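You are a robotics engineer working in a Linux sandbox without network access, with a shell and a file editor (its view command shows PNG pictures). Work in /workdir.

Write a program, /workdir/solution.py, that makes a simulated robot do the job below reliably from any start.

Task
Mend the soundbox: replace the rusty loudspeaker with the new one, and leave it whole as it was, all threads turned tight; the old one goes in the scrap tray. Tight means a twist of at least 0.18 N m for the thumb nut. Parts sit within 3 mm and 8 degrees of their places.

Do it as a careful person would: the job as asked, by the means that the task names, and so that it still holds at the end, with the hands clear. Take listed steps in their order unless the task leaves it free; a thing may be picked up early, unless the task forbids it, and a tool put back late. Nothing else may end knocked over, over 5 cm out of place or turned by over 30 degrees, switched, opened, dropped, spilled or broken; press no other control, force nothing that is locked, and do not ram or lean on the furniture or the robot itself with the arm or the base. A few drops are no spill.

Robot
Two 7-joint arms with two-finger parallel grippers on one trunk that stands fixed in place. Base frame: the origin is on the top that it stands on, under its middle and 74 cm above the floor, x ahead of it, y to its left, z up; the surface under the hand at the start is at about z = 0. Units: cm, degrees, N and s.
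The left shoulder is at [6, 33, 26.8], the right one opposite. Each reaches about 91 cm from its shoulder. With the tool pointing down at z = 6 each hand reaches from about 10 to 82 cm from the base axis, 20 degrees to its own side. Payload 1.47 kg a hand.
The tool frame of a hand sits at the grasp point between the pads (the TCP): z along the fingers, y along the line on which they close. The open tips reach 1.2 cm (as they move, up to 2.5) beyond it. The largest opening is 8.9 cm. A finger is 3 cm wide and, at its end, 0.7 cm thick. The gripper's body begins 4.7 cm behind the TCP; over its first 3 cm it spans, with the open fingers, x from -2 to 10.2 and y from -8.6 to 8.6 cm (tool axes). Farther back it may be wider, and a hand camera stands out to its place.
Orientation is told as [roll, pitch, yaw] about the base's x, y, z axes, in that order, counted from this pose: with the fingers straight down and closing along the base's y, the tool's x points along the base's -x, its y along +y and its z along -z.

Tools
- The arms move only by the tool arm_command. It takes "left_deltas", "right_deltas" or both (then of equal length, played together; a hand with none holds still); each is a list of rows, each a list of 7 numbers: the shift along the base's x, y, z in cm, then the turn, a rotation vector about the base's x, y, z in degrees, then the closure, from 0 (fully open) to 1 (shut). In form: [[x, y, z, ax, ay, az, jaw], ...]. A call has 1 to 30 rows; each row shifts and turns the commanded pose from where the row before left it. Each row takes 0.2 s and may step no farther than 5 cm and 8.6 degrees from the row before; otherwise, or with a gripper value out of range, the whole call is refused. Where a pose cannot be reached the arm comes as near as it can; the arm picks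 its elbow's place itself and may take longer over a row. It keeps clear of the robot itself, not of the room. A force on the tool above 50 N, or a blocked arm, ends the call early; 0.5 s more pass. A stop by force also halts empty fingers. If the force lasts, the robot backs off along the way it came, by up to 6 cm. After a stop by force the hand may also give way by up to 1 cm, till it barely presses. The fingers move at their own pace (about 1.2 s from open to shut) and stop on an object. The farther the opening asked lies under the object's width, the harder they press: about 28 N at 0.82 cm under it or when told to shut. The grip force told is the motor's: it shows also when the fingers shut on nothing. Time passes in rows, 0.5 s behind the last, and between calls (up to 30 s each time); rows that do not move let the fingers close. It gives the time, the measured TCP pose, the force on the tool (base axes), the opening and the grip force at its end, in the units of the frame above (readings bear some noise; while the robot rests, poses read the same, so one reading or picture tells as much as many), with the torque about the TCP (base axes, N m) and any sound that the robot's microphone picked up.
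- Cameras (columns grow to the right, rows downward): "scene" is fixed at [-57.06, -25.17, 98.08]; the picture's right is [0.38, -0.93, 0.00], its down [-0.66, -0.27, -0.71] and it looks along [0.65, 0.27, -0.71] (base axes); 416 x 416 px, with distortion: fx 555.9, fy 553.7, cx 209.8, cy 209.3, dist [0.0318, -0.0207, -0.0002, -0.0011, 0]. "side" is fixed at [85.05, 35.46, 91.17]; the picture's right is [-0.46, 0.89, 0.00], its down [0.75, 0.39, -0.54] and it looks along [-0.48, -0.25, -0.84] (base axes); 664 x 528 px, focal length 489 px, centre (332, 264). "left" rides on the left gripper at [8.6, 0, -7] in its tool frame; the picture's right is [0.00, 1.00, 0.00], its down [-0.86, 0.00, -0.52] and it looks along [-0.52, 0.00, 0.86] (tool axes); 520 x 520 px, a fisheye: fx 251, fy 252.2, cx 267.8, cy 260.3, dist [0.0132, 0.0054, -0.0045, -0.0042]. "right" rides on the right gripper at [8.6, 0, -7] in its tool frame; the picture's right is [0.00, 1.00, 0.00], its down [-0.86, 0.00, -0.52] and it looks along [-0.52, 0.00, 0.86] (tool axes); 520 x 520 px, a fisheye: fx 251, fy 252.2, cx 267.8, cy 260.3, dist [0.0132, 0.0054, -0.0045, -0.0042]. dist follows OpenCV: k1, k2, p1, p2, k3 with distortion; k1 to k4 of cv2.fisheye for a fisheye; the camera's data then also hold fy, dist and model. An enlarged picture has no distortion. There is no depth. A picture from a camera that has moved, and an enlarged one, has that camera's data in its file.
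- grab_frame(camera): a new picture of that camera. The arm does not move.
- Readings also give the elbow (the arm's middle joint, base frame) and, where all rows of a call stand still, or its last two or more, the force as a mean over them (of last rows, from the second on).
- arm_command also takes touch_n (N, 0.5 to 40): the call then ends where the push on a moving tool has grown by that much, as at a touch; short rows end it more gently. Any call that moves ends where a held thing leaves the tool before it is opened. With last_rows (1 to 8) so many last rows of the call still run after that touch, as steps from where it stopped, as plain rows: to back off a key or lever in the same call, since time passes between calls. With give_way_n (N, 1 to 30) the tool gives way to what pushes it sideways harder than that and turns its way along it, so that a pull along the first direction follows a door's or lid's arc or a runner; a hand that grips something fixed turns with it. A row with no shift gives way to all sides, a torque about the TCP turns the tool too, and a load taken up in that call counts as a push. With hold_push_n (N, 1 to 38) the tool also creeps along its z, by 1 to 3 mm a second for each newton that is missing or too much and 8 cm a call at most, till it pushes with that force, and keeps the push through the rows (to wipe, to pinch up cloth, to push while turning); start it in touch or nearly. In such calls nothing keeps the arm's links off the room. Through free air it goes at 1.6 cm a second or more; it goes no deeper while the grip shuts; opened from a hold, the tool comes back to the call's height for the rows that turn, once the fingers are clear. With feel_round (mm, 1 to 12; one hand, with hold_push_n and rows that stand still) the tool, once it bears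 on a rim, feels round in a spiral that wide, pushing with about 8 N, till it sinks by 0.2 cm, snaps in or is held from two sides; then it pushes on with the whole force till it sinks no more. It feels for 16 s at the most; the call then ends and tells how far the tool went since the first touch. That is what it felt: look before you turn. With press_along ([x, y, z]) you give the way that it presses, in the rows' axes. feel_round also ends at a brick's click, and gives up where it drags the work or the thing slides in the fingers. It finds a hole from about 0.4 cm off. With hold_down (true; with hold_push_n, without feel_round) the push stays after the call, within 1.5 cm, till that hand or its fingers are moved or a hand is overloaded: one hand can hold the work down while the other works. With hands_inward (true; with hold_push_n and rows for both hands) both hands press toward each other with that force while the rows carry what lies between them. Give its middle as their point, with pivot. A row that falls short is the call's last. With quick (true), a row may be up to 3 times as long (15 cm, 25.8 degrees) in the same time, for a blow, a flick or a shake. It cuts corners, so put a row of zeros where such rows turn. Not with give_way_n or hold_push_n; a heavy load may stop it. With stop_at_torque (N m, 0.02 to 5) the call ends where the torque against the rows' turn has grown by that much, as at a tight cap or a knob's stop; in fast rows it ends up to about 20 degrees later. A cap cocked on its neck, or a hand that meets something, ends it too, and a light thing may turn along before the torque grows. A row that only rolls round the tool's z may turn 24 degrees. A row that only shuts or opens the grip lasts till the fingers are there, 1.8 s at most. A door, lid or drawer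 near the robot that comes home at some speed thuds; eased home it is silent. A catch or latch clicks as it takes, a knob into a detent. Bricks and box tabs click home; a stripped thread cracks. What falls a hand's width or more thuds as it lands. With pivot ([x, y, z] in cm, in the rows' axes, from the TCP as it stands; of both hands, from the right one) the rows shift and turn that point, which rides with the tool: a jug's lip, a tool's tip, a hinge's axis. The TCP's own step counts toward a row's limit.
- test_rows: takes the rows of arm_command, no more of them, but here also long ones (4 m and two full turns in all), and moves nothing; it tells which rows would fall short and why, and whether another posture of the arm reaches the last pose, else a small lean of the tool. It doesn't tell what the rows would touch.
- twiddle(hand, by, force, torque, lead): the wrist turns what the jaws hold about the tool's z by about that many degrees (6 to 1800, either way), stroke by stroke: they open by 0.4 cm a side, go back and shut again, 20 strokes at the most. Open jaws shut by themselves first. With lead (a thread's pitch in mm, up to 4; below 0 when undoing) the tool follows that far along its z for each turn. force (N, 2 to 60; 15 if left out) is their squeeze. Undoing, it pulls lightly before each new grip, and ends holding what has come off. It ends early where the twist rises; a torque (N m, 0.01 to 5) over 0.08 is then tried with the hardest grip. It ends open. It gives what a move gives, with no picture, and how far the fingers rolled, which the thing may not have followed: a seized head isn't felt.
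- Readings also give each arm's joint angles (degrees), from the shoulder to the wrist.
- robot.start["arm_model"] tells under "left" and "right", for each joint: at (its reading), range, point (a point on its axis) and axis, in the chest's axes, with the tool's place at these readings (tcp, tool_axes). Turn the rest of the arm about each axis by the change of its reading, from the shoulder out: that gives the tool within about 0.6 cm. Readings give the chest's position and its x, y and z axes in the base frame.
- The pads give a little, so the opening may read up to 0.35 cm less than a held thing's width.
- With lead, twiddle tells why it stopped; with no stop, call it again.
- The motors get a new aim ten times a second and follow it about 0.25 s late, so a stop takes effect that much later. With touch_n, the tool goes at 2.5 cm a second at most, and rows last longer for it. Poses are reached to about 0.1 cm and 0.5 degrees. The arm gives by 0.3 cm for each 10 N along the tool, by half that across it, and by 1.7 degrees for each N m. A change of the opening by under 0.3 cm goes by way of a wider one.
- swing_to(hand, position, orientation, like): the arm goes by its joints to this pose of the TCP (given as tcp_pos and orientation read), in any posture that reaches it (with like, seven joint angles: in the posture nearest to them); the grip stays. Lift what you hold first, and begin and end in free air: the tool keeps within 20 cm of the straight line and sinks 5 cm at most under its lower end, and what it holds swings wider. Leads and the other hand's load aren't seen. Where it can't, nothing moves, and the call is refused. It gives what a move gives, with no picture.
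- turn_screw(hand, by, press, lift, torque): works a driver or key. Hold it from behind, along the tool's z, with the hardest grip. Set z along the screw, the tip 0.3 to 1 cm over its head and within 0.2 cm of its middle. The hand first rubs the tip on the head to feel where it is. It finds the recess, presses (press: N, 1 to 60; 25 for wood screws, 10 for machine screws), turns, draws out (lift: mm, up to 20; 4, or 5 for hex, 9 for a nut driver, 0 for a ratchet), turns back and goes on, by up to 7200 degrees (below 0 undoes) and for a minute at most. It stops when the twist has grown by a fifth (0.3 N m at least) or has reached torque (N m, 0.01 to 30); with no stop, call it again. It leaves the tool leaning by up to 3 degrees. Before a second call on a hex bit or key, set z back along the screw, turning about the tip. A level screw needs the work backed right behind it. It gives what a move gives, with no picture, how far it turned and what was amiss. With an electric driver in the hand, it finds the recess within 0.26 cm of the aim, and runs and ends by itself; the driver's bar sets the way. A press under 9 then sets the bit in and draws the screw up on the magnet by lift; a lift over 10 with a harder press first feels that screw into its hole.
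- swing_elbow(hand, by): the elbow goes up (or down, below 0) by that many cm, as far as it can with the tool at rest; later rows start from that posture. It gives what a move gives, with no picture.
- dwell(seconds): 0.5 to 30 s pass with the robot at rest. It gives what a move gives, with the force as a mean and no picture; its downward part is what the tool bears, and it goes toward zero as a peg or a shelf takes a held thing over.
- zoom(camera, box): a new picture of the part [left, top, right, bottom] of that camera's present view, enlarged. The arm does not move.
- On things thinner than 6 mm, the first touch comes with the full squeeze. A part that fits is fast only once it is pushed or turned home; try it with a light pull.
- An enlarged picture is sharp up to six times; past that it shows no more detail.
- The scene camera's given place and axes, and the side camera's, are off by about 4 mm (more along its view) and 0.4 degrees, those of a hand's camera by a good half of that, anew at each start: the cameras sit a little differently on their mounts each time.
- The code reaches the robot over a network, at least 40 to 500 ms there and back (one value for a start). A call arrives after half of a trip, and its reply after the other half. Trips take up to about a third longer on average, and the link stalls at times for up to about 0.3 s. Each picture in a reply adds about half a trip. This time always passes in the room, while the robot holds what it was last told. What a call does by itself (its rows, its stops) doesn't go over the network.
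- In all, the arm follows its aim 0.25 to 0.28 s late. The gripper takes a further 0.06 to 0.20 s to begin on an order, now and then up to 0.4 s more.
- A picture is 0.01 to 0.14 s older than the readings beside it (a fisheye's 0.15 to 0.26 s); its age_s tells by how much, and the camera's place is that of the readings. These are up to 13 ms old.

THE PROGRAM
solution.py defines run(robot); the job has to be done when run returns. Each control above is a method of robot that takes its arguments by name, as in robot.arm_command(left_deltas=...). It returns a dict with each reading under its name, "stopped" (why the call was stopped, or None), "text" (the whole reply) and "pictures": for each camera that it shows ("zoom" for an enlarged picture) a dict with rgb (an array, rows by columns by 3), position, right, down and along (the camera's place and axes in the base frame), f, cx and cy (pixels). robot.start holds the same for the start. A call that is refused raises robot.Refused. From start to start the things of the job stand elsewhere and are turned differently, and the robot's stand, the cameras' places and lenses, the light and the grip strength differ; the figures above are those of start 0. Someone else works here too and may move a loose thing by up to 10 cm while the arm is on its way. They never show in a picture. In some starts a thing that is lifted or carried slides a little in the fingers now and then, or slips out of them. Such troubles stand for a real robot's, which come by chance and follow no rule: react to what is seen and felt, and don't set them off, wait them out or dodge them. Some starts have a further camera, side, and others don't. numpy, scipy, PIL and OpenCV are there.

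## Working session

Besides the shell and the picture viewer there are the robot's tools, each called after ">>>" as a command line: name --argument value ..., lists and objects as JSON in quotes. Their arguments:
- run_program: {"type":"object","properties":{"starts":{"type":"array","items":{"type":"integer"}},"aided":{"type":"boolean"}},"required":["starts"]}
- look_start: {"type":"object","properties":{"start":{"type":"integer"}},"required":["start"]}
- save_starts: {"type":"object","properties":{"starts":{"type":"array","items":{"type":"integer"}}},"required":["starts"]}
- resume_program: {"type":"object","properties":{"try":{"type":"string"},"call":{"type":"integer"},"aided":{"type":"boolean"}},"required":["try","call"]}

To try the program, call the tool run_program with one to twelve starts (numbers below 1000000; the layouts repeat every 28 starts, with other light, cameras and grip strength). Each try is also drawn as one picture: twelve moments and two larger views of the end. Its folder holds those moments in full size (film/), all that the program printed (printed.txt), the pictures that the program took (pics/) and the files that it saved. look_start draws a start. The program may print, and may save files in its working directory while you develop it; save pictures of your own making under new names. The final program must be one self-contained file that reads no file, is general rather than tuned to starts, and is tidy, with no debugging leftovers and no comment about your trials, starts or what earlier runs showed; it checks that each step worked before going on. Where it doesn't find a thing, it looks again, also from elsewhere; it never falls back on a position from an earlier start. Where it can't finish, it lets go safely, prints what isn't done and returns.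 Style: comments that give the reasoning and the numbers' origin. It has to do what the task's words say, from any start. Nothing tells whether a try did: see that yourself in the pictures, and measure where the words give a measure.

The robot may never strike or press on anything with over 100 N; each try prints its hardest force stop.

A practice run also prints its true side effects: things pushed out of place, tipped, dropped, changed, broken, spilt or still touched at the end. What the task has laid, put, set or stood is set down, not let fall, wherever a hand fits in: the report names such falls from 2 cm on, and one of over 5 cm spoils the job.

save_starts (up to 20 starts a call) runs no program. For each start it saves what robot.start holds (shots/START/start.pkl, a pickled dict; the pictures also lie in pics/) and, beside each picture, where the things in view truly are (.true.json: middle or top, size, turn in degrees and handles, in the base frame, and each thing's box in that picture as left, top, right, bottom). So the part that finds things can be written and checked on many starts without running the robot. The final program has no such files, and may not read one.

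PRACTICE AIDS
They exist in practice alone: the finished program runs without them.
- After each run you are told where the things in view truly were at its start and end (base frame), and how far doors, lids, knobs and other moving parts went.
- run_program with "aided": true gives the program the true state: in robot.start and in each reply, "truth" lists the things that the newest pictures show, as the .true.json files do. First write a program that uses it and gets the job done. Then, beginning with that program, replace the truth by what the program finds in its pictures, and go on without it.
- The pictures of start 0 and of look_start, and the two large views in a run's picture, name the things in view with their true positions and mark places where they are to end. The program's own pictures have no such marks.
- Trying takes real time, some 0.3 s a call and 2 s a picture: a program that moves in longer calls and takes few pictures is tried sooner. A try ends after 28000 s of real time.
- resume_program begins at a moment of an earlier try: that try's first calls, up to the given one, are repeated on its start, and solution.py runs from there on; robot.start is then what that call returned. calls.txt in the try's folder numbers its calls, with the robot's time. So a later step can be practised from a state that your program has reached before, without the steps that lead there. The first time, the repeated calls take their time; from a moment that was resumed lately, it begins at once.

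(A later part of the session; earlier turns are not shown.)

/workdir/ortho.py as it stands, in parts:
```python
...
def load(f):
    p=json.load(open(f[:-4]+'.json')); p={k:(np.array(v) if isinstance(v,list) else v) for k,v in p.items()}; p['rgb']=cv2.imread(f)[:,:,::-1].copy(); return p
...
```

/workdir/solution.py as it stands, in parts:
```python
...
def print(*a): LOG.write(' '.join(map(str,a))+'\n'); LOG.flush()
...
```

```bash
cd /workdir && cat ortho.py tile.py ls_truth.py && cat solution.py && ls runs
```

```text
import numpy as np,cv2,json,glob,sys
def load(f):
    p=json.load(open(f[:-4]+'.json')); p={k:(np.array(v) if isinstance(v,list) else v) for k,v in p.items()}; p['rgb']=cv2.imread(f)[:,:,::-1].copy(); return p
def proj(p,P):
    d=P-p['position']; x,y,z=d@p['right'],d@p['down'],d@p['along']; fy=p.get('fy',p['f'])
    if p.get('model')=='fisheye':
        r=np.hypot(x,y)+1e-9; t=np.arctan2(r,z); k=p['dist']; td=t*(1+k[0]*t**2+k[1]*t**4+k[2]*t**6+k[3]*t**8); td=np.where(t<1.15,td,9)
        return p['cx']+p['f']*td*x/r,p['cy']+fy*td*y/r
    z=np.maximum(z,1e-3); return p['cx']+p['f']*x/z,p['cy']+fy*y/z
if __name__=='__main__':
    X,Y=np.meshgrid(np.arange(90,-30,-.5),np.arange(80,-80,-.5),indexing='ij'); P=np.stack([X,Y,0*X],-1); ims=[]
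    for s in sys.argv[1:]:
        d=f'runs/012_start{s}/pics'; row=[]
        for c in('left','right'):
            p=load(sorted(glob.glob(f'{d}/*_{c}.png'))[-1]); u,v=proj(p,P)
            im=cv2.remap(p['rgb'][:,:,::-1].copy(),u.astype('f4'),v.astype('f4'),cv2.INTER_LINEAR)
            for y in(33,0,-33): cv2.circle(im,(int((80-y)*2),int((90-(6 if y else 0))*2)),12 if y else 6,(0,0,255),1)
            for g in range(0,90,20): cv2.line(im,(0,(90-g)*2),(8,(90-g)*2),(0,255,255))
            cv2.putText(im,s,(5,15),0,.5,(0,255,255)); row.append(im)
        ims.append(np.vstack(row))
    cv2.imwrite('v/a.png',np.vstack([np.hstack(ims[:5]),np.hstack(ims[5:])]))
import sys,cv2,numpy as np
# tile.py out cols size files...
out=sys.argv[1]; n=int(sys.argv[2]); S=int(sys.argv[3]); ims=[]
for f in sys.argv[4:]:
    im=cv2.imread(f)
    k=S/max(im.shape[:2]); im=cv2.resize(im,None,fx=k,fy=k,interpolation=cv2.INTER_AREA if k<1 else cv2.INTER_CUBIC)
    c=np.zeros((S,S,3),np.uint8); c[:im.shape[0],:im.shape[1]]=im[:S,:S]
    p=f.split('/')
    cv2.putText(c,(p[1] if len(p)>2 else '')+' '+p[-1][:-4],(5,16),0,0.5,(0,255,255),1); ims.append(c)
while len(ims)%n: ims.append(np.zeros_like(ims[0]))
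cv2.imwrite(out,np.vstack([np.hstack(ims[i:i+n]) for i in range(0,len(ims),n)]))
import json,glob,pickle,sys
for s in map(int,sys.argv[1:]):
    th={}
    for f in sorted(glob.glob(f'shots/{s}/pics/*.true.json')):
        for t in json.load(open(f))['things']:
            th[(t['name'],tuple(t.get('centre',t.get('top'))))]=t
    st=pickle.load(open(f'shots/{s}/start.pkl','rb'))
    print('==',s,list(st['pictures']),st['left_tcp_pos'],st['right_tcp_pos'],st['chest position'], st['pictures']['scene']['position'])
    for k in sorted(th):
        t=th[k]
        if t['name']=='pod scrap':continue
        print('   ',t['name'],t.get('centre'),t['size'],t['yaw'],t.get('tilt'),t.get('foot_top_z'))
import numpy as np, cv2, math
from scipy.spatial.transform import Rotation as Rot
R0=np.diag([-1.,1,-1])
class B:
    def __init__(s,robot,hand='left'):
        s.r=robot; s.h=hand; s.last=robot.start; s.jaw=0
    def pos(s): return np.array(s.last[s.h+'_tcp_pos'])
    def rot(s): return Rot.from_euler('xyz',s.last[s.h+'_orientation'],degrees=True)
    def show(s,tag=''):
        l=s.last;h=s.h
        print(tag,'t',l['time'],l[h+'_tcp_pos'],l[h+'_orientation'],'F',l[h+'_wrist_force'],'T',l[h+'_torque'],'gap',l[h+'_finger_gap'],l[h+'_grip_force'],'j7',l[h+'_joint angles'][6],'stop',(l['stopped'] or '')[:150])
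        known=('stops so far','stopped','time','left_','right_','chest','left joints','right joints')
        ex=[x for x in l['text'].split('\n') if not x.startswith(known)]
        if ex: print('    >>',ex)
    def rows(s,rows,tag='',**k):
        s.last=s.r.arm_command(**{s.h+'_deltas':[[float(x) for x in r] for r in rows]},**k); s.show(tag); return s.last
    def move(s,p,rpy=None,jaw=None,step=3.,tag='',**k):
        if jaw is not None: s.jaw=jaw
        d=np.array(p,float)-s.pos()
        rv=np.zeros(3) if rpy is None else (Rot.from_euler('xyz',rpy,degrees=True)*s.rot().inv()).as_rotvec(degrees=True)
        n=int(max(1,math.ceil(np.linalg.norm(d)/step),math.ceil(np.linalg.norm(rv)/8)))
        n=min(n,30)
        return s.rows([[*(d/n),*(rv/n),s.jaw]]*n,tag,**k)
    def grip(s,jaw,tag=''):
        s.jaw=jaw; return s.rows([[0,0,0,0,0,0,jaw]],tag)
    def swing(s,p,rpy,tag='',**k):
        s.last=s.r.swing_to(hand=s.h,position=[float(x) for x in p],orientation=[float(x) for x in rpy],**k); s.show(tag)
    def twiddle(s,tag='',**k):
        s.last=s.r.twiddle(hand=s.h,**k); s.show(tag)
    def pic(s):
        r=s.r.grab_frame(camera=s.h); return r
    def zoom(s,box,cam=None):
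        return s.r.zoom(camera=cam or s.h,box=[float(x) for x in box])
    def zoom_at(s,cam,P,half):
        if not hasattr(s,'cams'): s.cams={}
        if cam not in s.cams: s.cams[cam]=s.r.grab_frame(camera=cam)['pictures'][cam]
        p=s.cams[cam]
        d=np.array(P)-p['position']; z=d@p['along']
        u=p['cx']+p['f']*(d@p['right'])/z; v=p['cy']+p['f']*(d@p['down'])/z; h=half*p['f']/z
        return s.zoom([u-h,v-h,u+h,v+h],cam)
def truth(r,skip=('leaflet','pod scrap')):
    for t in r.get('truth',[]):
        if t['name'] not in skip: print('      ',t['name'],t.get('centre'),t['size'],t['yaw'],t.get('tilt'),t.get('foot_top_z'),{k:v for k,v in t.items() if k not in('name','centre','size','yaw','tilt','foot_top_z')})

SK=('leaflet','pod scrap','new loudspeaker','spares board','scrap tray','thumb nut')
def look(b,P,yaw,h=16):
    c,s=math.cos(math.radians(yaw)),math.sin(math.radians(yaw))
    off=0.604*(h+7)-8.6
    b.move([P[0]-c*off,P[1]-s*off,P[2]+h],[0,0,yaw])
import json
def wrap(a): return (a+180)%360-180
LOG=open('log.txt','w')
def print(*a): LOG.write(' '.join(map(str,a))+'\n'); LOG.flush()
def canon(b,sg,az,r,z,rel):
    p=[6+r*math.cos(math.radians(az)),33*sg+r*math.sin(math.radians(az)),z]
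    b.swing(p,[0,0,wrap(rel+az-180)],like=[-sg*az,-45,0,130,0,95,sg*rel]); print('   ',b.last[b.h+'_joint angles'],b.last[b.h+'_elbow'])
def run(robot):
    r=robot.start
    tr={t['name']:t for i,t in enumerate(r['truth'])}
    L=B(robot,'left'); Rr=B(robot,'right')
    rows={}
    for b,sg in((L,1),(Rr,-1)):
        p=b.pos(); n=5
        rows[b.h+'_deltas']=[[0,0,(38-p[2])/n,0,0,0,0]]*n
    r=robot.arm_command(**rows); L.last=Rr.last=r; L.show(); Rr.show()
    canon(Rr,-1,25,24,40,-110); canon(L,1,-25,24,40,110)
    for c in('left','right','scene'):
        r=robot.grab_frame(camera=c)
        for i,t in enumerate(r['truth']): tr[t['name']]=t
    json.dump(tr,open('truth.json','w'))
    P=tr['speaker panel']; c=np.array(P['centre'][:2]); a=np.radians(P['yaw']); u=np.array([np.cos(a),np.sin(a)])
    sites=[('panel',c,7,P['yaw']),('nutA',c+5.9*u,10,P['yaw']),('nutB',c-5.9*u,10,P['yaw']),('new',tr['new loudspeaker']['centre'][:2],4.3,tr['new loudspeaker']['yaw']),('tray',tr['pod scrap']['top'][:2],4.7,tr['pod scrap']['yaw'])]
    for b,sg,o in((L,1,Rr),(Rr,-1,L)):
        canon(o,-sg,-sg*10,22,45,0); canon(b,sg,-sg*35,32,30,0); y0=-sg*35-180
        for name,xy,z,yaw in sites:
            az=math.degrees(math.atan2(xy[1]-33*sg,xy[0]-6)); res=''
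            for rel in range(-135,136,45):
                y=rel+az-180
                d=np.array([xy[0],xy[1],20])-b.pos()
                rows=[[*(d/4),0,0,(y-y0)/4,0]]*4+[[0,0,z-20,0,0,0,0]]
                t=robot.test_rows(**{b.h+'_deltas':[[float(x) for x in r] for r in rows]})['text']
                res+='.' if 'every row' in t else 'O' if 'other arm' in t else 'B' if 'body' in t else 'S' if 'stretched' in t else 'J'
            print('TEST',b.h,name,round(float(np.hypot(xy[0]-6,xy[1]-33*sg))),res)
003_start0
004_start0
005_start0
006_start0
007_start0
008_start0
009_start0
010_start0
011_start10
011_start11
011_start12
011_start18
011_start20
011_start3
012_start10
012_start11
012_start12
012_start14
012_start16
012_start18
012_start20
012_start3
012_start5
012_start8
```

```bash
cd /workdir && python3 tile.py v/a.png 4 450 start0/pics/000_scene.png start0/pics/000_left.png start0/pics/000_side.png runs/007_start0/pics/054*.png runs/007_start0/pics/068*.png runs/008_start0/pics/087*.png runs/009_start0/pics/082*.png runs/009_start0/pics/097*.png runs/009_start0/pics/103*.png runs/009_start0/pics/117*.png runs/009_start0/pics/125*.png runs/009_start0/pics/114*.png; ls runs/009_start0/pics | tr '\n' ' '; cat shots/0/pics/000_left.true.json | head -c 3000
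```

```text
071_zoom.json 071_zoom.png 082_zoom.json 082_zoom.png 084_zoom.json 084_zoom.png 092_zoom.json 092_zoom.png 094_zoom.json 094_zoom.png 097_zoom.json 097_zoom.png 099_zoom.json 099_zoom.png 103_zoom.json 103_zoom.png 107_zoom.json 107_zoom.png 108_left.json 108_left.png 114_zoom.json 114_zoom.png 117_zoom.json 117_zoom.png 120_zoom.json 120_zoom.png 123_zoom.json 123_zoom.png 125_zoom.json 125_zoom.png 127_zoom.json 127_zoom.png 129_zoom.json 129_zoom.png 130_left.json 130_left.png {"time_s": 0.0, "things": [{"name": "speaker panel", "centre": [38.3, 12.7, 4.5], "size": [23.0, 13.0, 9.0], "yaw": -103.0, "tilt": 0, "foot_top_z": [0.0, 9.0], "box": [69, 112, 220, 235]}, {"name": "new loudspeaker", "centre": [60.2, 37.6, 2.3], "size": [13.4, 5.0, 3.1], "yaw": -136.0, "tilt": 21, "foot_top_z": [0.0, 4.7], "box": [263, 265, 331, 316]}, {"name": "rear cover", "centre": [38.3, 12.7, 5.7], "size": [14.6, 5.9, 5.8], "yaw": -103.0, "tilt": 0, "foot_top_z": [2.8, 8.7], "box": [72, 146, 184, 227]}, {"name": "thumb nut", "centre": [39.6, 18.4, 8.0], "size": [2.6, 2.6, 1.5], "yaw": -103.0, "tilt": 0, "foot_top_z": [7.3, 8.8], "box": [144, 188, 167, 211]}, {"name": "thumb nut", "centre": [36.9, 6.9, 8.0], "size": [2.6, 2.6, 1.5], "yaw": -103.0, "tilt": 0, "foot_top_z": [7.3, 8.8], "box": [72, 178, 93, 200]}, {"name": "pod scrap", "top": [13.4, -10.3, 0.4], "size": [19.4, 12.4], "yaw": -161.0}, {"name": "leaflet", "centre": [60.2, -2.1, 13.3], "size": [42.0, 19.3, 26.5], "yaw": -132.0, "tilt": 0, "foot_top_z": [0.0, 26.5], "box": [-16, 177, 216, 448]}, {"name": "spares board", "centre": [53.3, 40.2, 0.8], "size": [17.0, 9.0, 1.6], "yaw": -147.0, "tilt": 0, "foot_top_z": [0.0, 1.6], "box": [264, 207, 353, 301]}, {"name": "scrap tray", "centre": [13.4, -10.3, 1.5], "size": [20.0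, 13.0, 3.0], "yaw": -161.0, "tilt": 0, "foot_top_z": [0.0, 3.0], "box": [-3, 4, 112, 149]}]}
```

View /workdir/v/a.png

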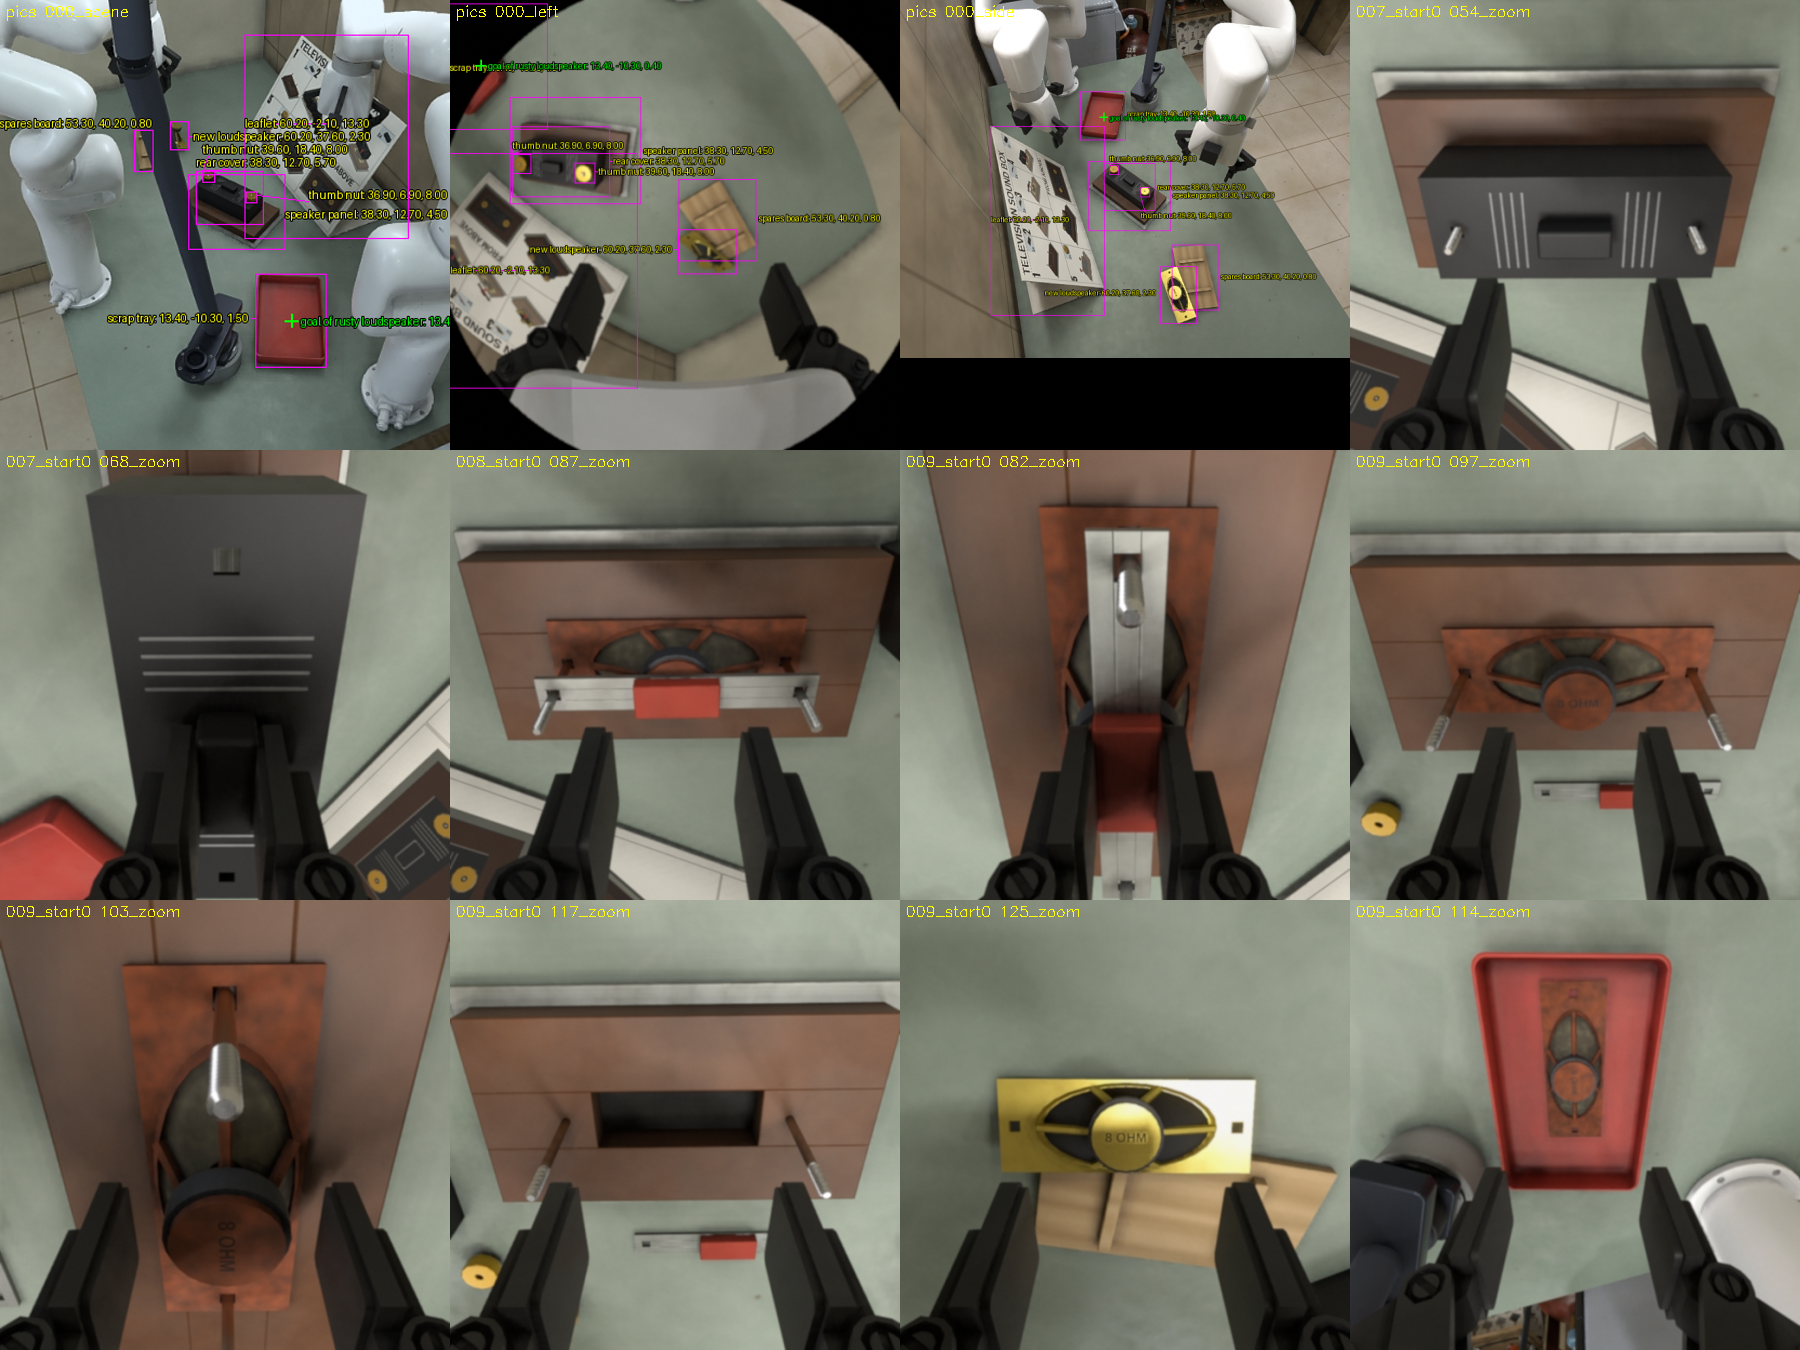

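```bash
cd /workdir && cat > alltruth.py <<'E'
import json,glob,pickle,numpy as np
def truth(s):
    th={}
    for f in sorted(glob.glob(f'/workdir/shots/{s}/pics/*.true.json')):
        for t in json.load(open(f))['things']: th[t['name']]=t
    for f in glob.glob(f'/workdir/runs/012_start{s}/truth.json'):
        for k,t in json.load(open(f)).items(): th.setdefault(k,t)
    return th
def start(s): return pickle.load(open(f'/workdir/shots/{s}/start.pkl','rb'))
if __name__=='__main__':
    sizes={}
    for s in range(28):
        th=truth(s)
        for k,t in th.items(): sizes.setdefault(k,set()).add(tuple(t['size']))
        g=lambda k:(f"{th[k]['centre'][0]:.0f},{th[k]['centre'][1]:.0f}/{th[k]['yaw']:.0f}" if k in th else '-')
        o=''
        if 'leaflet' in th:
            L=th['leaflet'];a=np.radians(L['yaw']);n=np.array([np.sin(a),-np.cos(a)]);u=np.array([np.cos(a),np.sin(a)]);c=np.array(L['centre'][:2])
            for k in('speaker panel','new loudspeaker','scrap tray'):
                if k in th: d=np.array(th[k]['centre'][:2])-c; o+=f" ({d@u:.0f},{d@n-9.65:.0f})"
        print(s,'P',g('speaker panel'),'N',g('new loudspeaker'),th.get('new loudspeaker',{}).get('tilt'),'B',g('spares board'),'T',g('scrap tray'),'L',g('leaflet'),o)
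    print(sizes)
E
python3 alltruth.py; python3 tile.py v/a.png 4 450 runs/010*/pics/*zoom.png runs/009_start0/pics/{084,092,107,123,127}*.png runs/008_start0/pics/{081,089}*.png  runs/007_start0/pics/{057,061}*.png; ls runs/010*/pics runs/005*/pics| grep png | tr '\n' ' '
```

```text
0 P 38,13/-103 N 60,38/-136 21 B 53,40/-147 T 13,-10/-161 L 60,-2/-132  (4,17) (-30,17) (37,20)
1 P 40,12/-115 N 57,30/-66 0 B 49,40/-123 T 13,-10/-160 L 60,-0/-132  (4,13) (-21,13) (39,18)
2 P 41,9/-153 N 63,30/165 4 B 54,33/-127 T 19,-7/-154 L 56,-6/-135  (-0,12) (-31,10) (26,15)
3 P 26,18/-83 N 56,24/-22 11 B 56,36/-124 T 16,-9/-145 L 51,-9/-131  (-5,27) (-29,8) (23,16)
4 P 29,17/-140 N 62,34/-128 5 B 55,40/-169 T 16,-5/-133 L 55,-8/-134  (0,26) (-35,14) (25,20)
5 P 25,20/-153 N 50,26/65 0 B 46,38/-130 T 12,-10/-134 L 53,3/-129  (4,23) (-17,7) (35,14)
6 P 34,15/-164 N 55,38/-9 11 B 48,35/-126 T 18,-9/-155 L 61,-0/-139  (10,20) (-21,23) (38,12)
7 P 22,15/-141 N 43,25/-139 7 B 44,35/-149 T - L 51,-3/-139  (9,23) (-13,17)
8 P 35,17/-137 N 47,11/-145 0 B 52,34/-136 T 18,-9/-155 L 54,-9/-136  (-4,23) (-9,9) (26,15)
9 P 23,18/-160 N 47,43/35 9 B 41,36/-162 T 14,-11/-129 L 49,-4/-132  (1,25) (-34,24) (29,12)
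10 P 38,16/-62 N 40,41/-98 7 B 33,46/-108 T 48,-15/-120 L 62,25/-92  (10,14) (-15,13) (40,3)
11 P 22,20/-166 N 46,43/-171 0 B 43,42/-146 T 10,-10/-137 L 51,7/-131  (8,21) (-25,18) (39,10)
12 P 19,-13/-54 N 26,21/-110 11 B 22,16/-117 T 25,-47/-109 L 51,-8/-94  (7,22) (-28,18) (41,13)
13 P 36,16/-169 N 57,38/13 12 B 50,36/-115 T 16,-11/-157 L 62,0/-135  (7,20) (-24,21) (40,15)
14 P 21,19/-158 N 50,30/-156 5 B 45,38/-105 T 12,-13/-155 L 49,4/-136  (9,20) (-19,8) (38,4)
15 P 32,17/-142 N 58,42/160 11 B 51,36/-157 T 15,-8/-131 L 50,-10/-131  (-9,22) (-44,19) (22,18)
16 P 42,7/-135 N 58,31/40 0 B 42,33/-107 T 21,-7/-144 L 56,-6/-133  (-0,9) (-29,14) (25,15)
17 P 40,4/-141 N 30,18/-134 0 B 53,32/-128 T 18,-8/-140 L 58,-5/-135  (6,10) (3,27) (30,16)
18 P 16,-10/-89 N 21,16/-91 9 B 20,24/-110 T 37,-35/-109 L 48,6/-96  (20,20) (-7,18) (42,-4)
19 P 22,17/-154 N 46,30/98 7 B 41,36/-140 T - L 51,-4/-139  (9,25) (-18,18)
20 P 15,-12/-94 N 16,20/-169 11 B 12,13/-104 T 22,-47/-60 L 40,-4/-84  (6,15) (-26,12) (42,12)
21 P 37,17/-88 N 59,40/178 8 B 50,37/-145 T 16,-8/-137 L 54,-6/-135  (-4,18) (-37,19) (28,16)
22 P 49,13/-126 N 53,39/-35 0 B 50,40/-133 T 24,-6/-166 L 55,-8/-135  (-11,10) (-32,26) (20,14)
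23 P 37,9/-153 N 54,29/6 0 B 52,41/-140 T 18,-9/-139 L 55,-7/-133  (-0,14) (-27,15) (26,16)
24 P 32,9/-108 N 47,25/67 0 B 44,41/-129 T - L 49,-5/-136  (3,13) (-19,14)
25 P 35,16/-143 N 54,37/60 0 B 50,34/-100 T 16,-12/-167 L 61,5/-147  (16,13) (-11,21) (47,1)
26 P 31,13/-170 N 45,43/146 11 B 42,36/-121 T - L 49,-6/-132  (-2,16) (-33,26)
27 P 30,21/-102 N 56,32/139 10 B 55,39/-141 T 19,-8/-143 L 54,-8/-136  (-3,27) (-29,17) (25,15)
{'speaker panel': {(23.0, 13.0, 9.0)}, 'new loudspeaker': {(13.4, 5.0, 3.1)}, 'rear cover': {(14.6, 5.9, 5.8)}, 'thumb nut': {(2.6, 2.6, 1.5)}, 'pod scrap': {(19.4, 12.4)}, 'leaflet': {(42.0, 19.3, 26.5)}, 'spares board': {(17.0, 9.0, 1.6)}, 'scrap tray': {(20.0, 13.0, 3.0)}}
000_left.png 000_right.png 000_scene.png 000_side.png 004_left.png 005_zoom.png 008_left.png 009_zoom.png 013_left.png 014_zoom.png 017_left.png 018_zoom.png 020_zoom.png 026_zoom.png 027_left.png 041_zoom.png 042_left.png 045_left.png 048_left.png 051_left.png 052_zoom.png 
```

View /workdir/v/a.png

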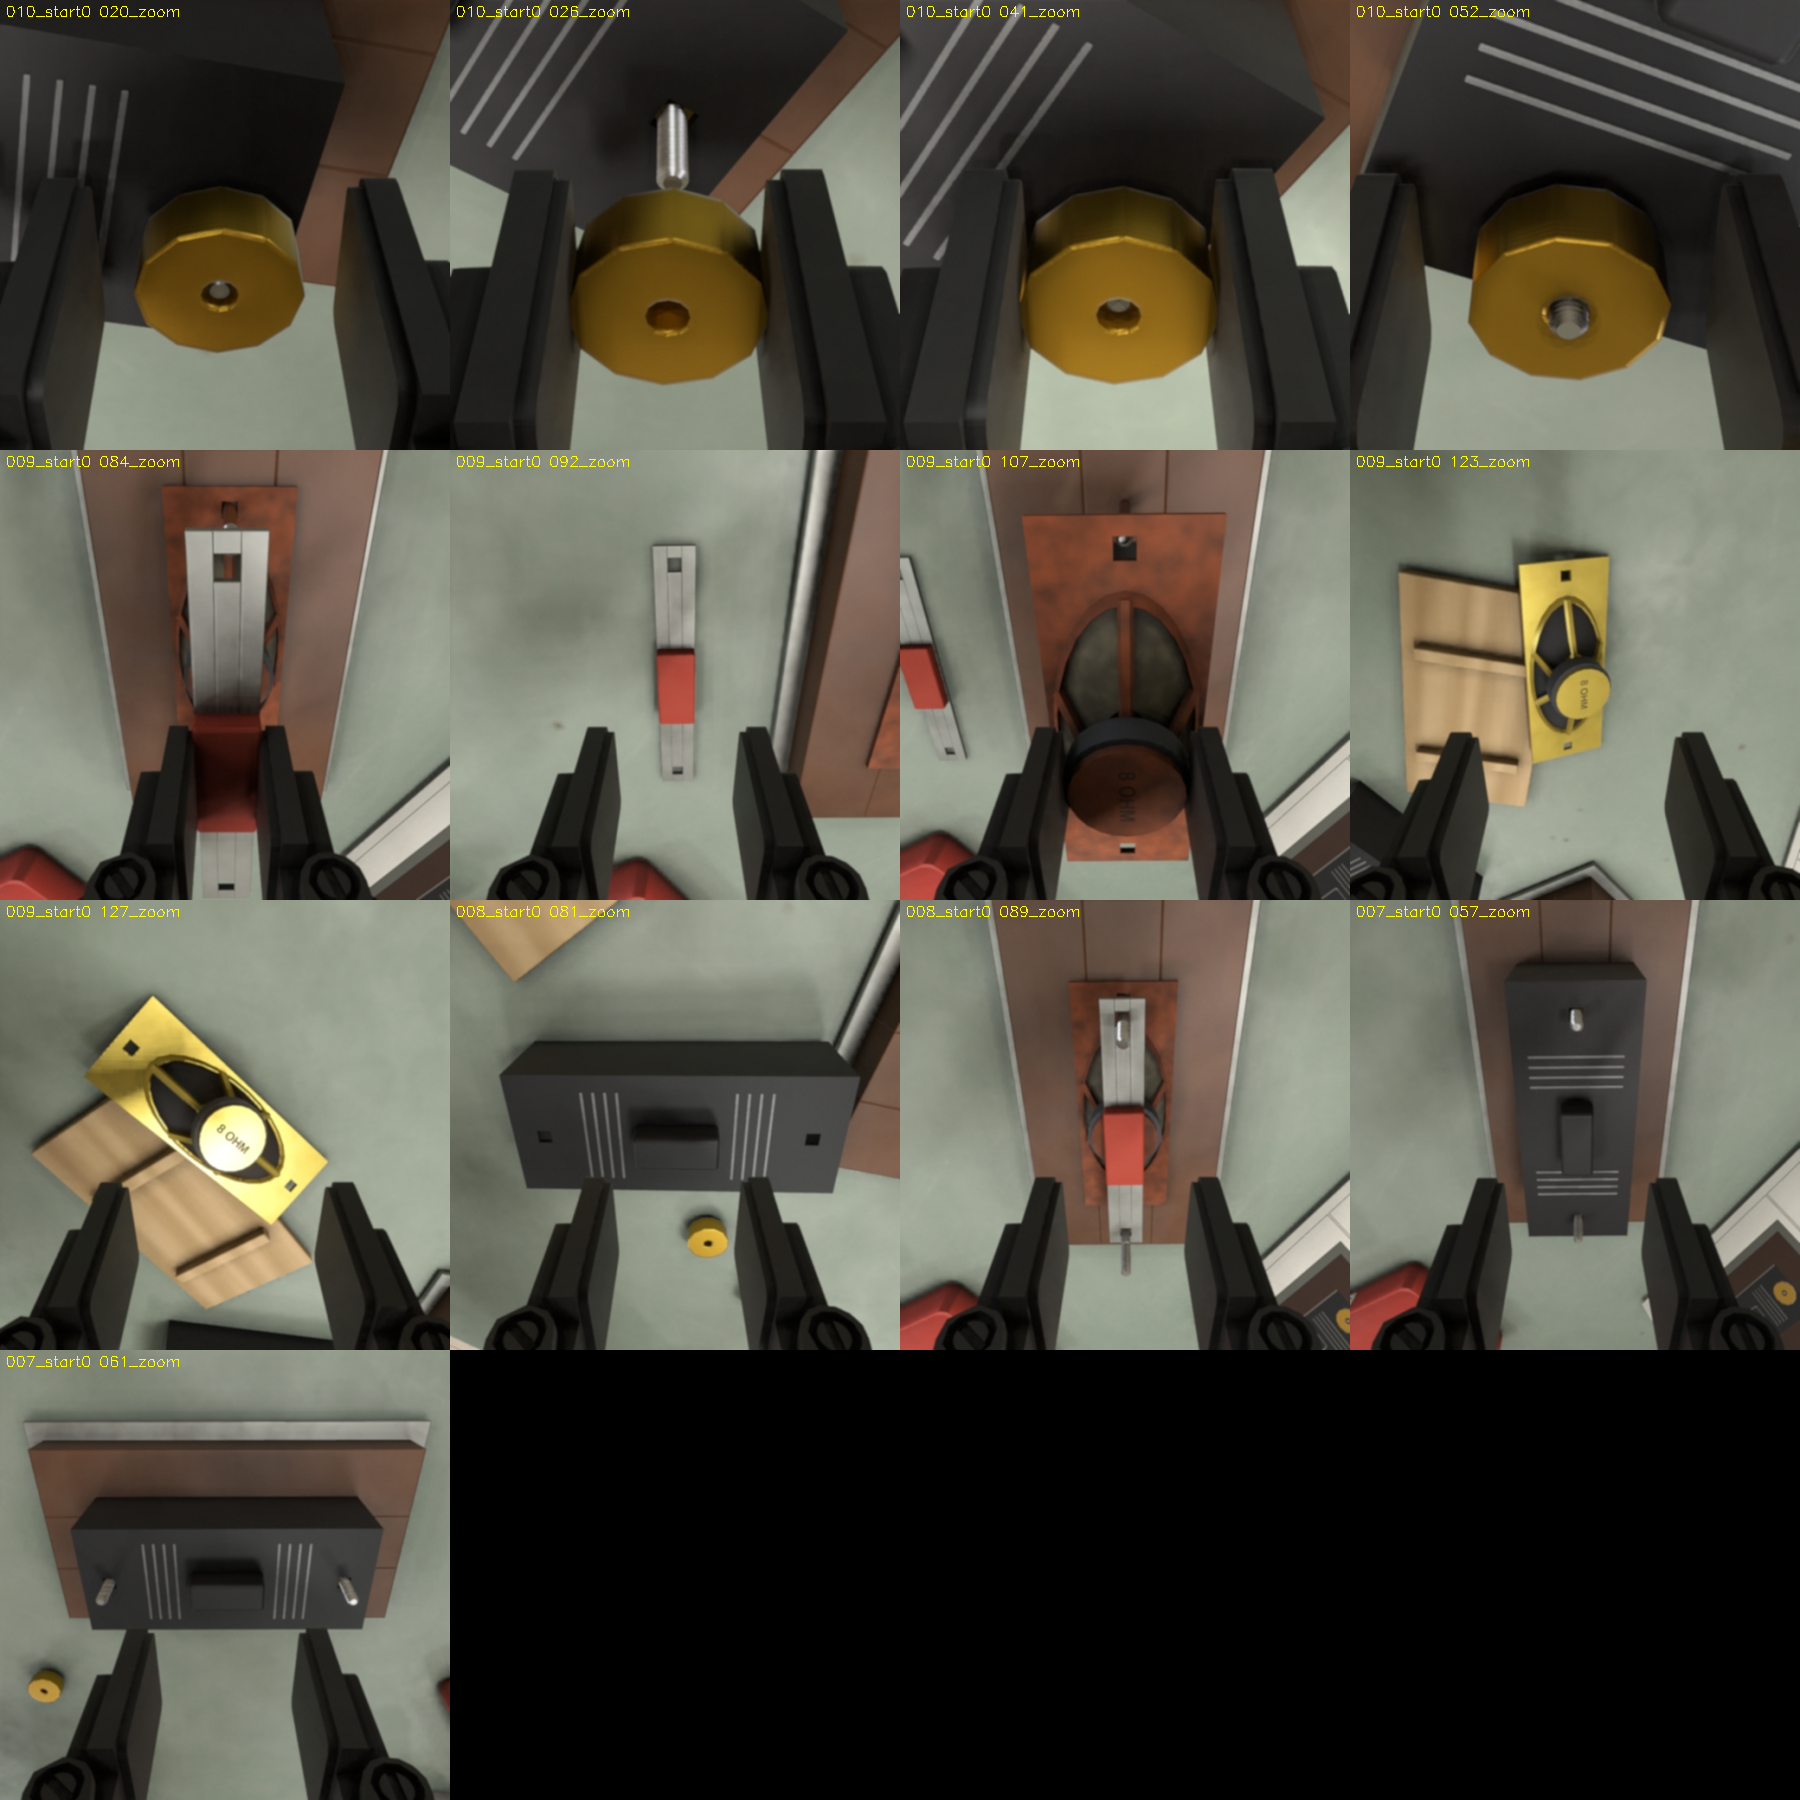

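```bash
mkdir -p /workdir/src && cd /workdir && cat > src/a_geo.py <<'E'
import math
from itertools import product

import cv2
import numpy as np
from scipy.optimize import least_squares
from scipy.spatial.transform import Rotation

# ---------------------------------------------------------------------------------------------------------------------
# Poses: 4 x 4 matrices, lengths in cm, angles in degrees
# ---------------------------------------------------------------------------------------------------------------------


def pose(xyz=(0, 0, 0), yaw=0.0):
    """A level pose."""
    return nudge([*xyz, 0, 0, yaw])


def nudge(six):
    """The pose made of a shift and a rotation vector."""
    T = np.eye(4)
    T[:3, :3] = cv2.Rodrigues(np.radians(np.asarray(six[3:], float)))[0]
    T[:3, 3] = six[:3]
    return T


def six_of(T):
    return np.r_[T[:3, 3], Rotation.from_matrix(T[:3, :3]).as_rotvec(degrees=True)]


def apply(T, points):
    return np.asarray(points, float) @ T[:3, :3].T + T[:3, 3]


def yaw_of(T):
    return math.degrees(math.atan2(T[1, 0], T[0, 0]))


def tilt_of(T):
    return math.degrees(math.acos(min(1.0, T[2, 2])))


def wrap(angle, period=360):
    return (angle + period / 2) % period - period / 2


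def heading(angle):
    return np.array([math.cos(math.radians(angle)), math.sin(math.radians(angle))])


inv = np.linalg.inv
norm = np.linalg.norm

# A hand's pose is kept as the robot tells it: level at yaw 0 when the fingers point down and close along y. In these
# axes z runs back from the fingers to the wrist, and the camera is on the -x side (the data sheet's mount, turned).
CAMERA_MOUNT = np.array([[0, 0.8558, 0.5173, -8.6], [1, 0, 0, 0], [0, 0.5173, -0.8558, 7.0], [0, 0, 0, 1]])

# ---------------------------------------------------------------------------------------------------------------------
# Shapes: convex prisms that hide what lies behind them, and the edges by which they are recognised
# ---------------------------------------------------------------------------------------------------------------------


def rectangle(length, width, x=0.0, y=0.0):
    return np.array([[1, -1], [1, 1], [-1, 1], [-1, -1]]) * [length / 2, width / 2] + [x, y]


def oval(length, width=None, x=0.0, corners=24):
    angles = (np.arange(corners) + 0.5) * 2 * np.pi / corners
    return np.c_[np.cos(angles) * length / 2 + x, np.sin(angles) * (width or length) / 2]


def outward(outline):
    """The outward normals of an anticlockwise outline's sides."""
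    sides = np.roll(outline, -1, 0) - outline
    return np.c_[sides[:, 1], -sides[:, 0], np.zeros(len(sides))] / norm(sides, axis=1)[:, None]


class Shape:
    """A thing's solids and edges, in its own axes: x along its length, z up, the origin under its middle."""

    def __init__(self):
        self.solids = []
        self.edges = np.zeros((0, 15))

    def solid(self, outline, low, high, top=1.0, sides=0.0, foot=0.0):
        """Adds a prism; top, sides and foot weigh its edges. The lower ones count only where they bound its image."""
        normals = outward(outline)
        planes = np.c_[normals, -(normals[:, :2] * outline).sum(1)]
        self.solids.append(np.r_[planes, [[0, 0, 1, -high], [0, 0, -1, low]]])
        self.mark(outline, high, top)
        for i, corner in enumerate(outline):
            after = outline[(i + 1) % len(outline)]
            self.edge([*corner, low], [*corner, high], sides, normals[i], normals[i - 1])
            self.edge([*corner, low], [*after, low], foot, normals[i], [0, 0, -1])
        return self

    def mark(self, outline, z, weight=1.0, shade=0):
        """Adds an outline on a face; shade is 1 where it is lighter inside than outside, -1 where it is darker."""
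        for corner, after in zip(outline, np.roll(outline, -1, 0)):
            self.edge([*corner, z], [*after, z], weight, [0, 0, 1], [0, 0, 0], shade)
        return self

    def edge(self, start, end, weight, face, other_face, shade=0):
        if weight:
            self.edges = np.r_[self.edges, [[*start, *end, *face, *other_face, weight, shade, 0]]]

    def hides(self, eye, points):
        """Which of the points (own axes) lie behind a solid, seen from the eye."""
        hidden = np.zeros(len(points), bool)
        for planes in self.solids:
            at_eye = planes[:, :3] @ eye + planes[:, 3] + 0.01
            at_point = points @ planes[:, :3].T + planes[:, 3] + 0.01
            crossing = at_eye / (at_eye - at_point + 1e-12)
            enter = np.where(at_eye > 0, np.where(at_point < 0, crossing, 2), 0).max(1)
            leave = np.where((at_eye <= 0) & (at_point > 0), crossing, 1).min(1)
            hidden |= enter < leave
        return hidden

    def samples(self, eye, spacing):
        """Points along the edges that face the eye, with their directions, weights and shades."""
        start, end = self.edges[:, :3], self.edges[:, 3:6]
        facing = [((eye - start) * self.edges[:, k:k + 3]).sum(1) > 0 for k in (6, 9)]
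        length = norm(end - start, axis=1)
        count = np.where(facing[0] != facing[1], np.maximum(np.round(length / spacing), 1), 0).astype(int)
        which = np.repeat(np.arange(len(count)), count)
        share = (np.arange(len(which)) - np.repeat(np.cumsum(count) - count, count) + 0.5) / count[which]
        along = (end - start)[which]
        weight = self.edges[which, 12] * np.minimum(length / np.maximum(count, 1) / spacing, 1)[which]
        return start[which] + share[:, None] * along, along / length[which, None], weight, self.edges[which, 13]


def finger_reach(gap):
    """How far the tips stand beyond the TCP at an opening (measured on the table)."""
    return float(np.interp(gap, [2.7, 3.6, 4.4, 6.2, 8.85], [2.5, 2.47, 2.37, 2.07, 1.24]))


def hand_shape(gap):
    """What the gripper hides from its own camera, a little oversize."""
    shape, tip = Shape(), -finger_reach(gap)
    for side, (width, thick, low) in product((1, -1), ((3.3, 1.0, -0.15), (3.0, 1.7, 1.6), (3.8, 4.5, 3.6))):
        shape.solid(rectangle(width, thick, 0, side * (gap / 2 - 0.08 + thick / 2)), tip + low, 8, top=0)
    return shape.solid(rectangle(8, 18, -0.4), 4.3, 9, top=0)

E
cat > src/b_view.py <<'E'
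# ---------------------------------------------------------------------------------------------------------------------
# Pictures, and fitting shapes to them
# ---------------------------------------------------------------------------------------------------------------------


class View:
    """A picture with its camera. screens are the (shape, pose) pairs known to stand in it, such as the own fingers."""

    def __init__(self, picture, correction=np.eye(4)):
        self.rgb = np.asarray(picture["rgb"], np.float32)
        self.told = np.eye(4)
        self.told[:3] = np.array([picture[k] for k in ("right", "down", "along", "position")]).T
        self.told[:3, :3] = Rotation.from_matrix(self.told[:3, :3]).as_matrix()
        self.camera = self.told @ correction
        self.focal = np.array([picture["f"], picture.get("fy", picture["f"])])
        self.centre = np.array([picture["cx"], picture["cy"]]) - PIXEL_SHIFT
        self.fisheye = picture.get("model") == "fisheye"
        self.dist = np.asarray(picture.get("dist", np.zeros(5)), float)
        self.screens = []

    @property
    def eye(self):
        return self.camera[:3, 3]

    def project(self, points, camera=None):
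        """The pixels of points in the base frame; far outside the picture for those out of the lens's field."""
        local = apply(inv(self.camera if camera is None else camera), points)
        off_axis = norm(local[..., :2], axis=-1) + 1e-9
        angle = np.arctan2(off_axis, local[..., 2])
        if self.fisheye:
            radius = angle * np.polyval([*self.dist[::-1], 1], angle ** 2)
        else:
            radius = np.tan(np.minimum(angle, 1.1))
            radius = radius * np.polyval([self.dist[4], self.dist[1], self.dist[0], 1], np.minimum(radius, 0.7) ** 2)
        radius = np.where(angle < 1.08, radius, 9)
        return local[..., :2] * (radius / off_axis)[..., None] * self.focal + self.centre

    def inside(self, pixels, margin=2):
        return ((pixels >= margin) & (pixels < np.array(self.rgb.shape[1::-1]) - margin)).all(-1)

    def at(self, pixels, image=None):
        """The picture's values (or those of an image of its size) at pixels in an array of any shape."""
        image = self.rgb if image is None else image
        count = pixels.size // 2
        padded = np.zeros((count // 1024 + 1, 1024, 2), np.float32)
        padded.reshape(-1, 2)[:count] = pixels.reshape(-1, 2)
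        values = cv2.remap(image, padded, None, cv2.INTER_LINEAR, borderMode=cv2.BORDER_REPLICATE)
        return values.reshape(-1, *image.shape[2:])[:count].reshape(*pixels.shape[:-1], *image.shape[2:])

    def sees(self, points, screens=()):
        seen = self.inside(self.project(points))
        for shape, T in [*self.screens, *screens]:
            seen[seen] = ~shape.hides(apply(inv(T), self.eye), apply(inv(T), points[seen]))
        return seen

    def scale(self, point):
        """Pixels to the cm at a point."""
        return self.focal[0] / norm(point - self.eye)


class Edges:
    """The points on a shape's edges that a view should show, and where the picture really has an edge near each."""

    def __init__(self, view, shape, T, screens=(), spacing=4.0):
        found = shape.samples(apply(inv(T), view.eye), spacing / view.scale(T[:3, 3]))
        seen = view.sees(apply(T, found[0]), [(shape, T), *screens])
        self.view = view
        self.points, along, self.weight, self.shade = (values[seen] for values in found)
        self.pixels = view.project(apply(T, self.points))
        tangent = view.project(apply(T, self.points + 0.02 * along)) - self.pixels
        self.tangent = tangent / (norm(tangent, axis=1)[:, None] + 1e-9)
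        self.normal = self.tangent[:, ::-1] * [-1, 1]

    def match(self, reach):
        """Takes for each point the colour step across its edge, within reach pixels, that is both strong and near."""
        steps = np.arange(-reach - 2, reach + 2.01, 0.5)
        grid = (self.pixels[:, None, None] + steps[:, None, None] * self.normal[:, None, None]
                + np.arange(-2, 3)[:, None] * self.tangent[:, None, None])
        patch = self.view.at(grid)
        profile = patch.mean(2)
        slope = (profile[:, 3:] - profile[:, :-3]) / 1.5
        offsets = (steps[3:] + steps[:-3]) / 2
        strength = norm(slope, axis=2) * (slope.sum(2) * self.shade[:, None] <= 0)
        # An edge that runs another way changes the picture along ours as well.
        askew = norm(patch[:, :, 4] - patch[:, :, 0], axis=2) / 4
        askew = (askew[:, 2:-1] + askew[:, 1:-2]) / 2
        left, middle, right = strength[:, :-2], strength[:, 1:-1], strength[:, 2:]
        peak = (middle > left) & (middle >= right) & (middle > 1.5 + 2 * askew[:, 1:-1])
        merit = peak * np.sqrt(middle) * np.exp(-(offsets[1:-1] / reach) ** 2)
        rows, best = np.arange(len(merit)), merit.argmax(1)
        left, middle, right = left[rows, best], middle[rows, best], right[rows, best]
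        self.offset = offsets[1:-1][best] + 0.25 * (right - left) / (2 * middle - left - right + 1e-6)
        self.matched = merit[rows, best] > 0
        self.trust = self.weight * self.matched * np.minimum(middle / 8, 1)
        self.target = self.pixels + self.offset[:, None] * self.normal
        return self

    def misfit(self, T, camera=None):
        return ((self.view.project(apply(T, self.points), camera) - self.target) * self.normal).sum(1)


def fit(views, shape, T, freedom, screens=(), reaches=(8, 5, 3, 2, 2)):
    """Moves a shape from the pose T till its edges lie on those of the pictures.

    freedom says how far the pose may be off (x, y, z in cm and three turns in degrees, own axes; 0 locks). Returns the
    pose and the share of the edges that the pictures bear out.
    """
    freedom, change = np.asarray(freedom, float), np.zeros(6)
    for reach in reaches:
        seen = [Edges(view, shape, T @ nudge(change * freedom), screens) for view in views]
        seen = [edges.match(reach) for edges in seen if len(edges.points) >= 10]
        if not seen:
            return T, 0.0

        def misfit(change):
            return np.concatenate([edges.misfit(T @ nudge(change * freedom)) for edges in seen])

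        base = misfit(change)
        slopes = np.array([(misfit(change + 0.001 * unit) - base) / 0.001 for unit in np.eye(6)]).T
        # Neighbouring points err alike, so that ten of them count as one measurement good to a pixel.
        trust, step = np.concatenate([edges.trust for edges in seen]) / 10, np.zeros(6)
        for width in (reach, reach / 2, reach / 3, reach / 4):
            weight = trust / (1 + ((base + slopes @ step) / width) ** 2) ** 2
            step = -np.linalg.solve(slopes.T * weight @ slopes + np.eye(6), slopes.T * weight @ base + change)
        change = change + step
    good = np.concatenate([edges.matched for edges in seen]) & (abs(base + slopes @ step) < 1.2)
    return T @ nudge(change * freedom), float(np.average(good, weights=np.concatenate([e.weight for e in seen])))

E
cat > dev.py <<'E'
import sys,glob,json,numpy as np,cv2
def lib(*names):
    g={'PIXEL_SHIFT':0.0}
    for f in sorted(glob.glob('/workdir/src/*.py')):
        if not names or f.split('/')[-1][0] in names: exec(compile(open(f).read(),f,'exec'),g)
    return g
def load(f):
    f=glob.glob(f)[0] if '*' in f else f
    p=json.load(open(f[:-4]+'.json')); p['rgb']=cv2.imread(f)[:,:,::-1].copy(); return p
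def draw(g,view,items,k=2,crop=None,match=False):
    im=cv2.resize(view.rgb[:,:,::-1].astype('u1'),None,fx=k,fy=k,interpolation=cv2.INTER_CUBIC)
    for it in items:
        shape,T=it[:2]; scr=[(s,t) for s,t,*_ in items if s is not shape]
        e=g['Edges'](view,shape,T,scr)
        if not len(e.points): continue
        e.match(2)
        for p,m,o in zip(e.pixels,e.matched,e.offset):
            q=(p+.5)*k-.5; cv2.circle(im,(int(q[0]*8),int(q[1]*8)),8,(0,255,0) if m and abs(o)<1.2 else (255,0,255),-1,cv2.LINE_AA,3)
    return im
def sheet(ims,cols,size=None,out='/workdir/v/a.png'):
    if size: ims=[cv2.resize(i,None,fx=size/max(i.shape[:2]),fy=size/max(i.shape[:2]),interpolation=cv2.INTER_AREA) for i in ims]
    h=max(i.shape[0] for i in ims);w=max(i.shape[1] for i in ims)
    ims=[np.pad(i,((0,h-i.shape[0]),(0,w-i.shape[1]),(0,0))) for i in ims]
    while len(ims)%cols: ims.append(np.zeros_like(ims[0]))
    cv2.imwrite(out,np.vstack([np.hstack(ims[i:i+cols]) for i in range(0,len(ims),cols)]))
E
cat runs/009_start0/pics/117_zoom.json; echo; cat runs/009_start0/pics/108_left.json; echo; cat start0/pics/000_scene.json; echo; cat start0/pics/000_side.json; python3 -c "
import cv2;print(cv2.imread('runs/009_start0/pics/117_zoom.png').shape)"; grep -n zoom runs/009_start0/calls.txt | tail -4
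```

```text
{"position": [48.81, 10.25, 22.19], "right": [-0.2275, -0.9738, 0.0003], "down": [-0.8374, 0.1957, 0.5104], "along": [-0.497, 0.1159, -0.86], "f": 474.3, "cx": 260.7, "cy": 266.9, "age_s": 0.232}
{"position": [40.2, 21.08, 21.51], "right": [0.9741, -0.226, 0.0004], "down": [-0.1938, -0.8344, 0.516], "along": [-0.1163, -0.5027, -0.8567], "f": 251.0, "cx": 267.8, "cy": 260.3, "fy": 252.2, "dist": [0.0132, 0.0054, -0.0045, -0.0042], "model": "fisheye", "age_s": 0.236}
{"position": [-57.06, -25.17, 98.08], "right": [0.3781, -0.9257, 0.0], "down": [-0.6559, -0.2679, -0.7057], "along": [0.6533, 0.2668, -0.7086], "f": 555.9, "cx": 209.8, "cy": 209.3, "fy": 553.7, "dist": [0.0318, -0.0207, -0.0002, -0.0011, 0], "model": "radial", "age_s": 0.106}
{"position": [85.05, 35.46, 91.17], "right": [-0.4589, 0.8885, 0.0], "down": [0.7501, 0.3874, -0.536], "along": [-0.4762, -0.246, -0.8442], "f": 489.0, "cx": 332.0, "cy": 264.0, "age_s": 0.11}(520, 520, 3)
104:104 520.6 s zoom
106:106 524.2 s zoom
108:108 526.6 s zoom
110:110 530.2 s zoom
```

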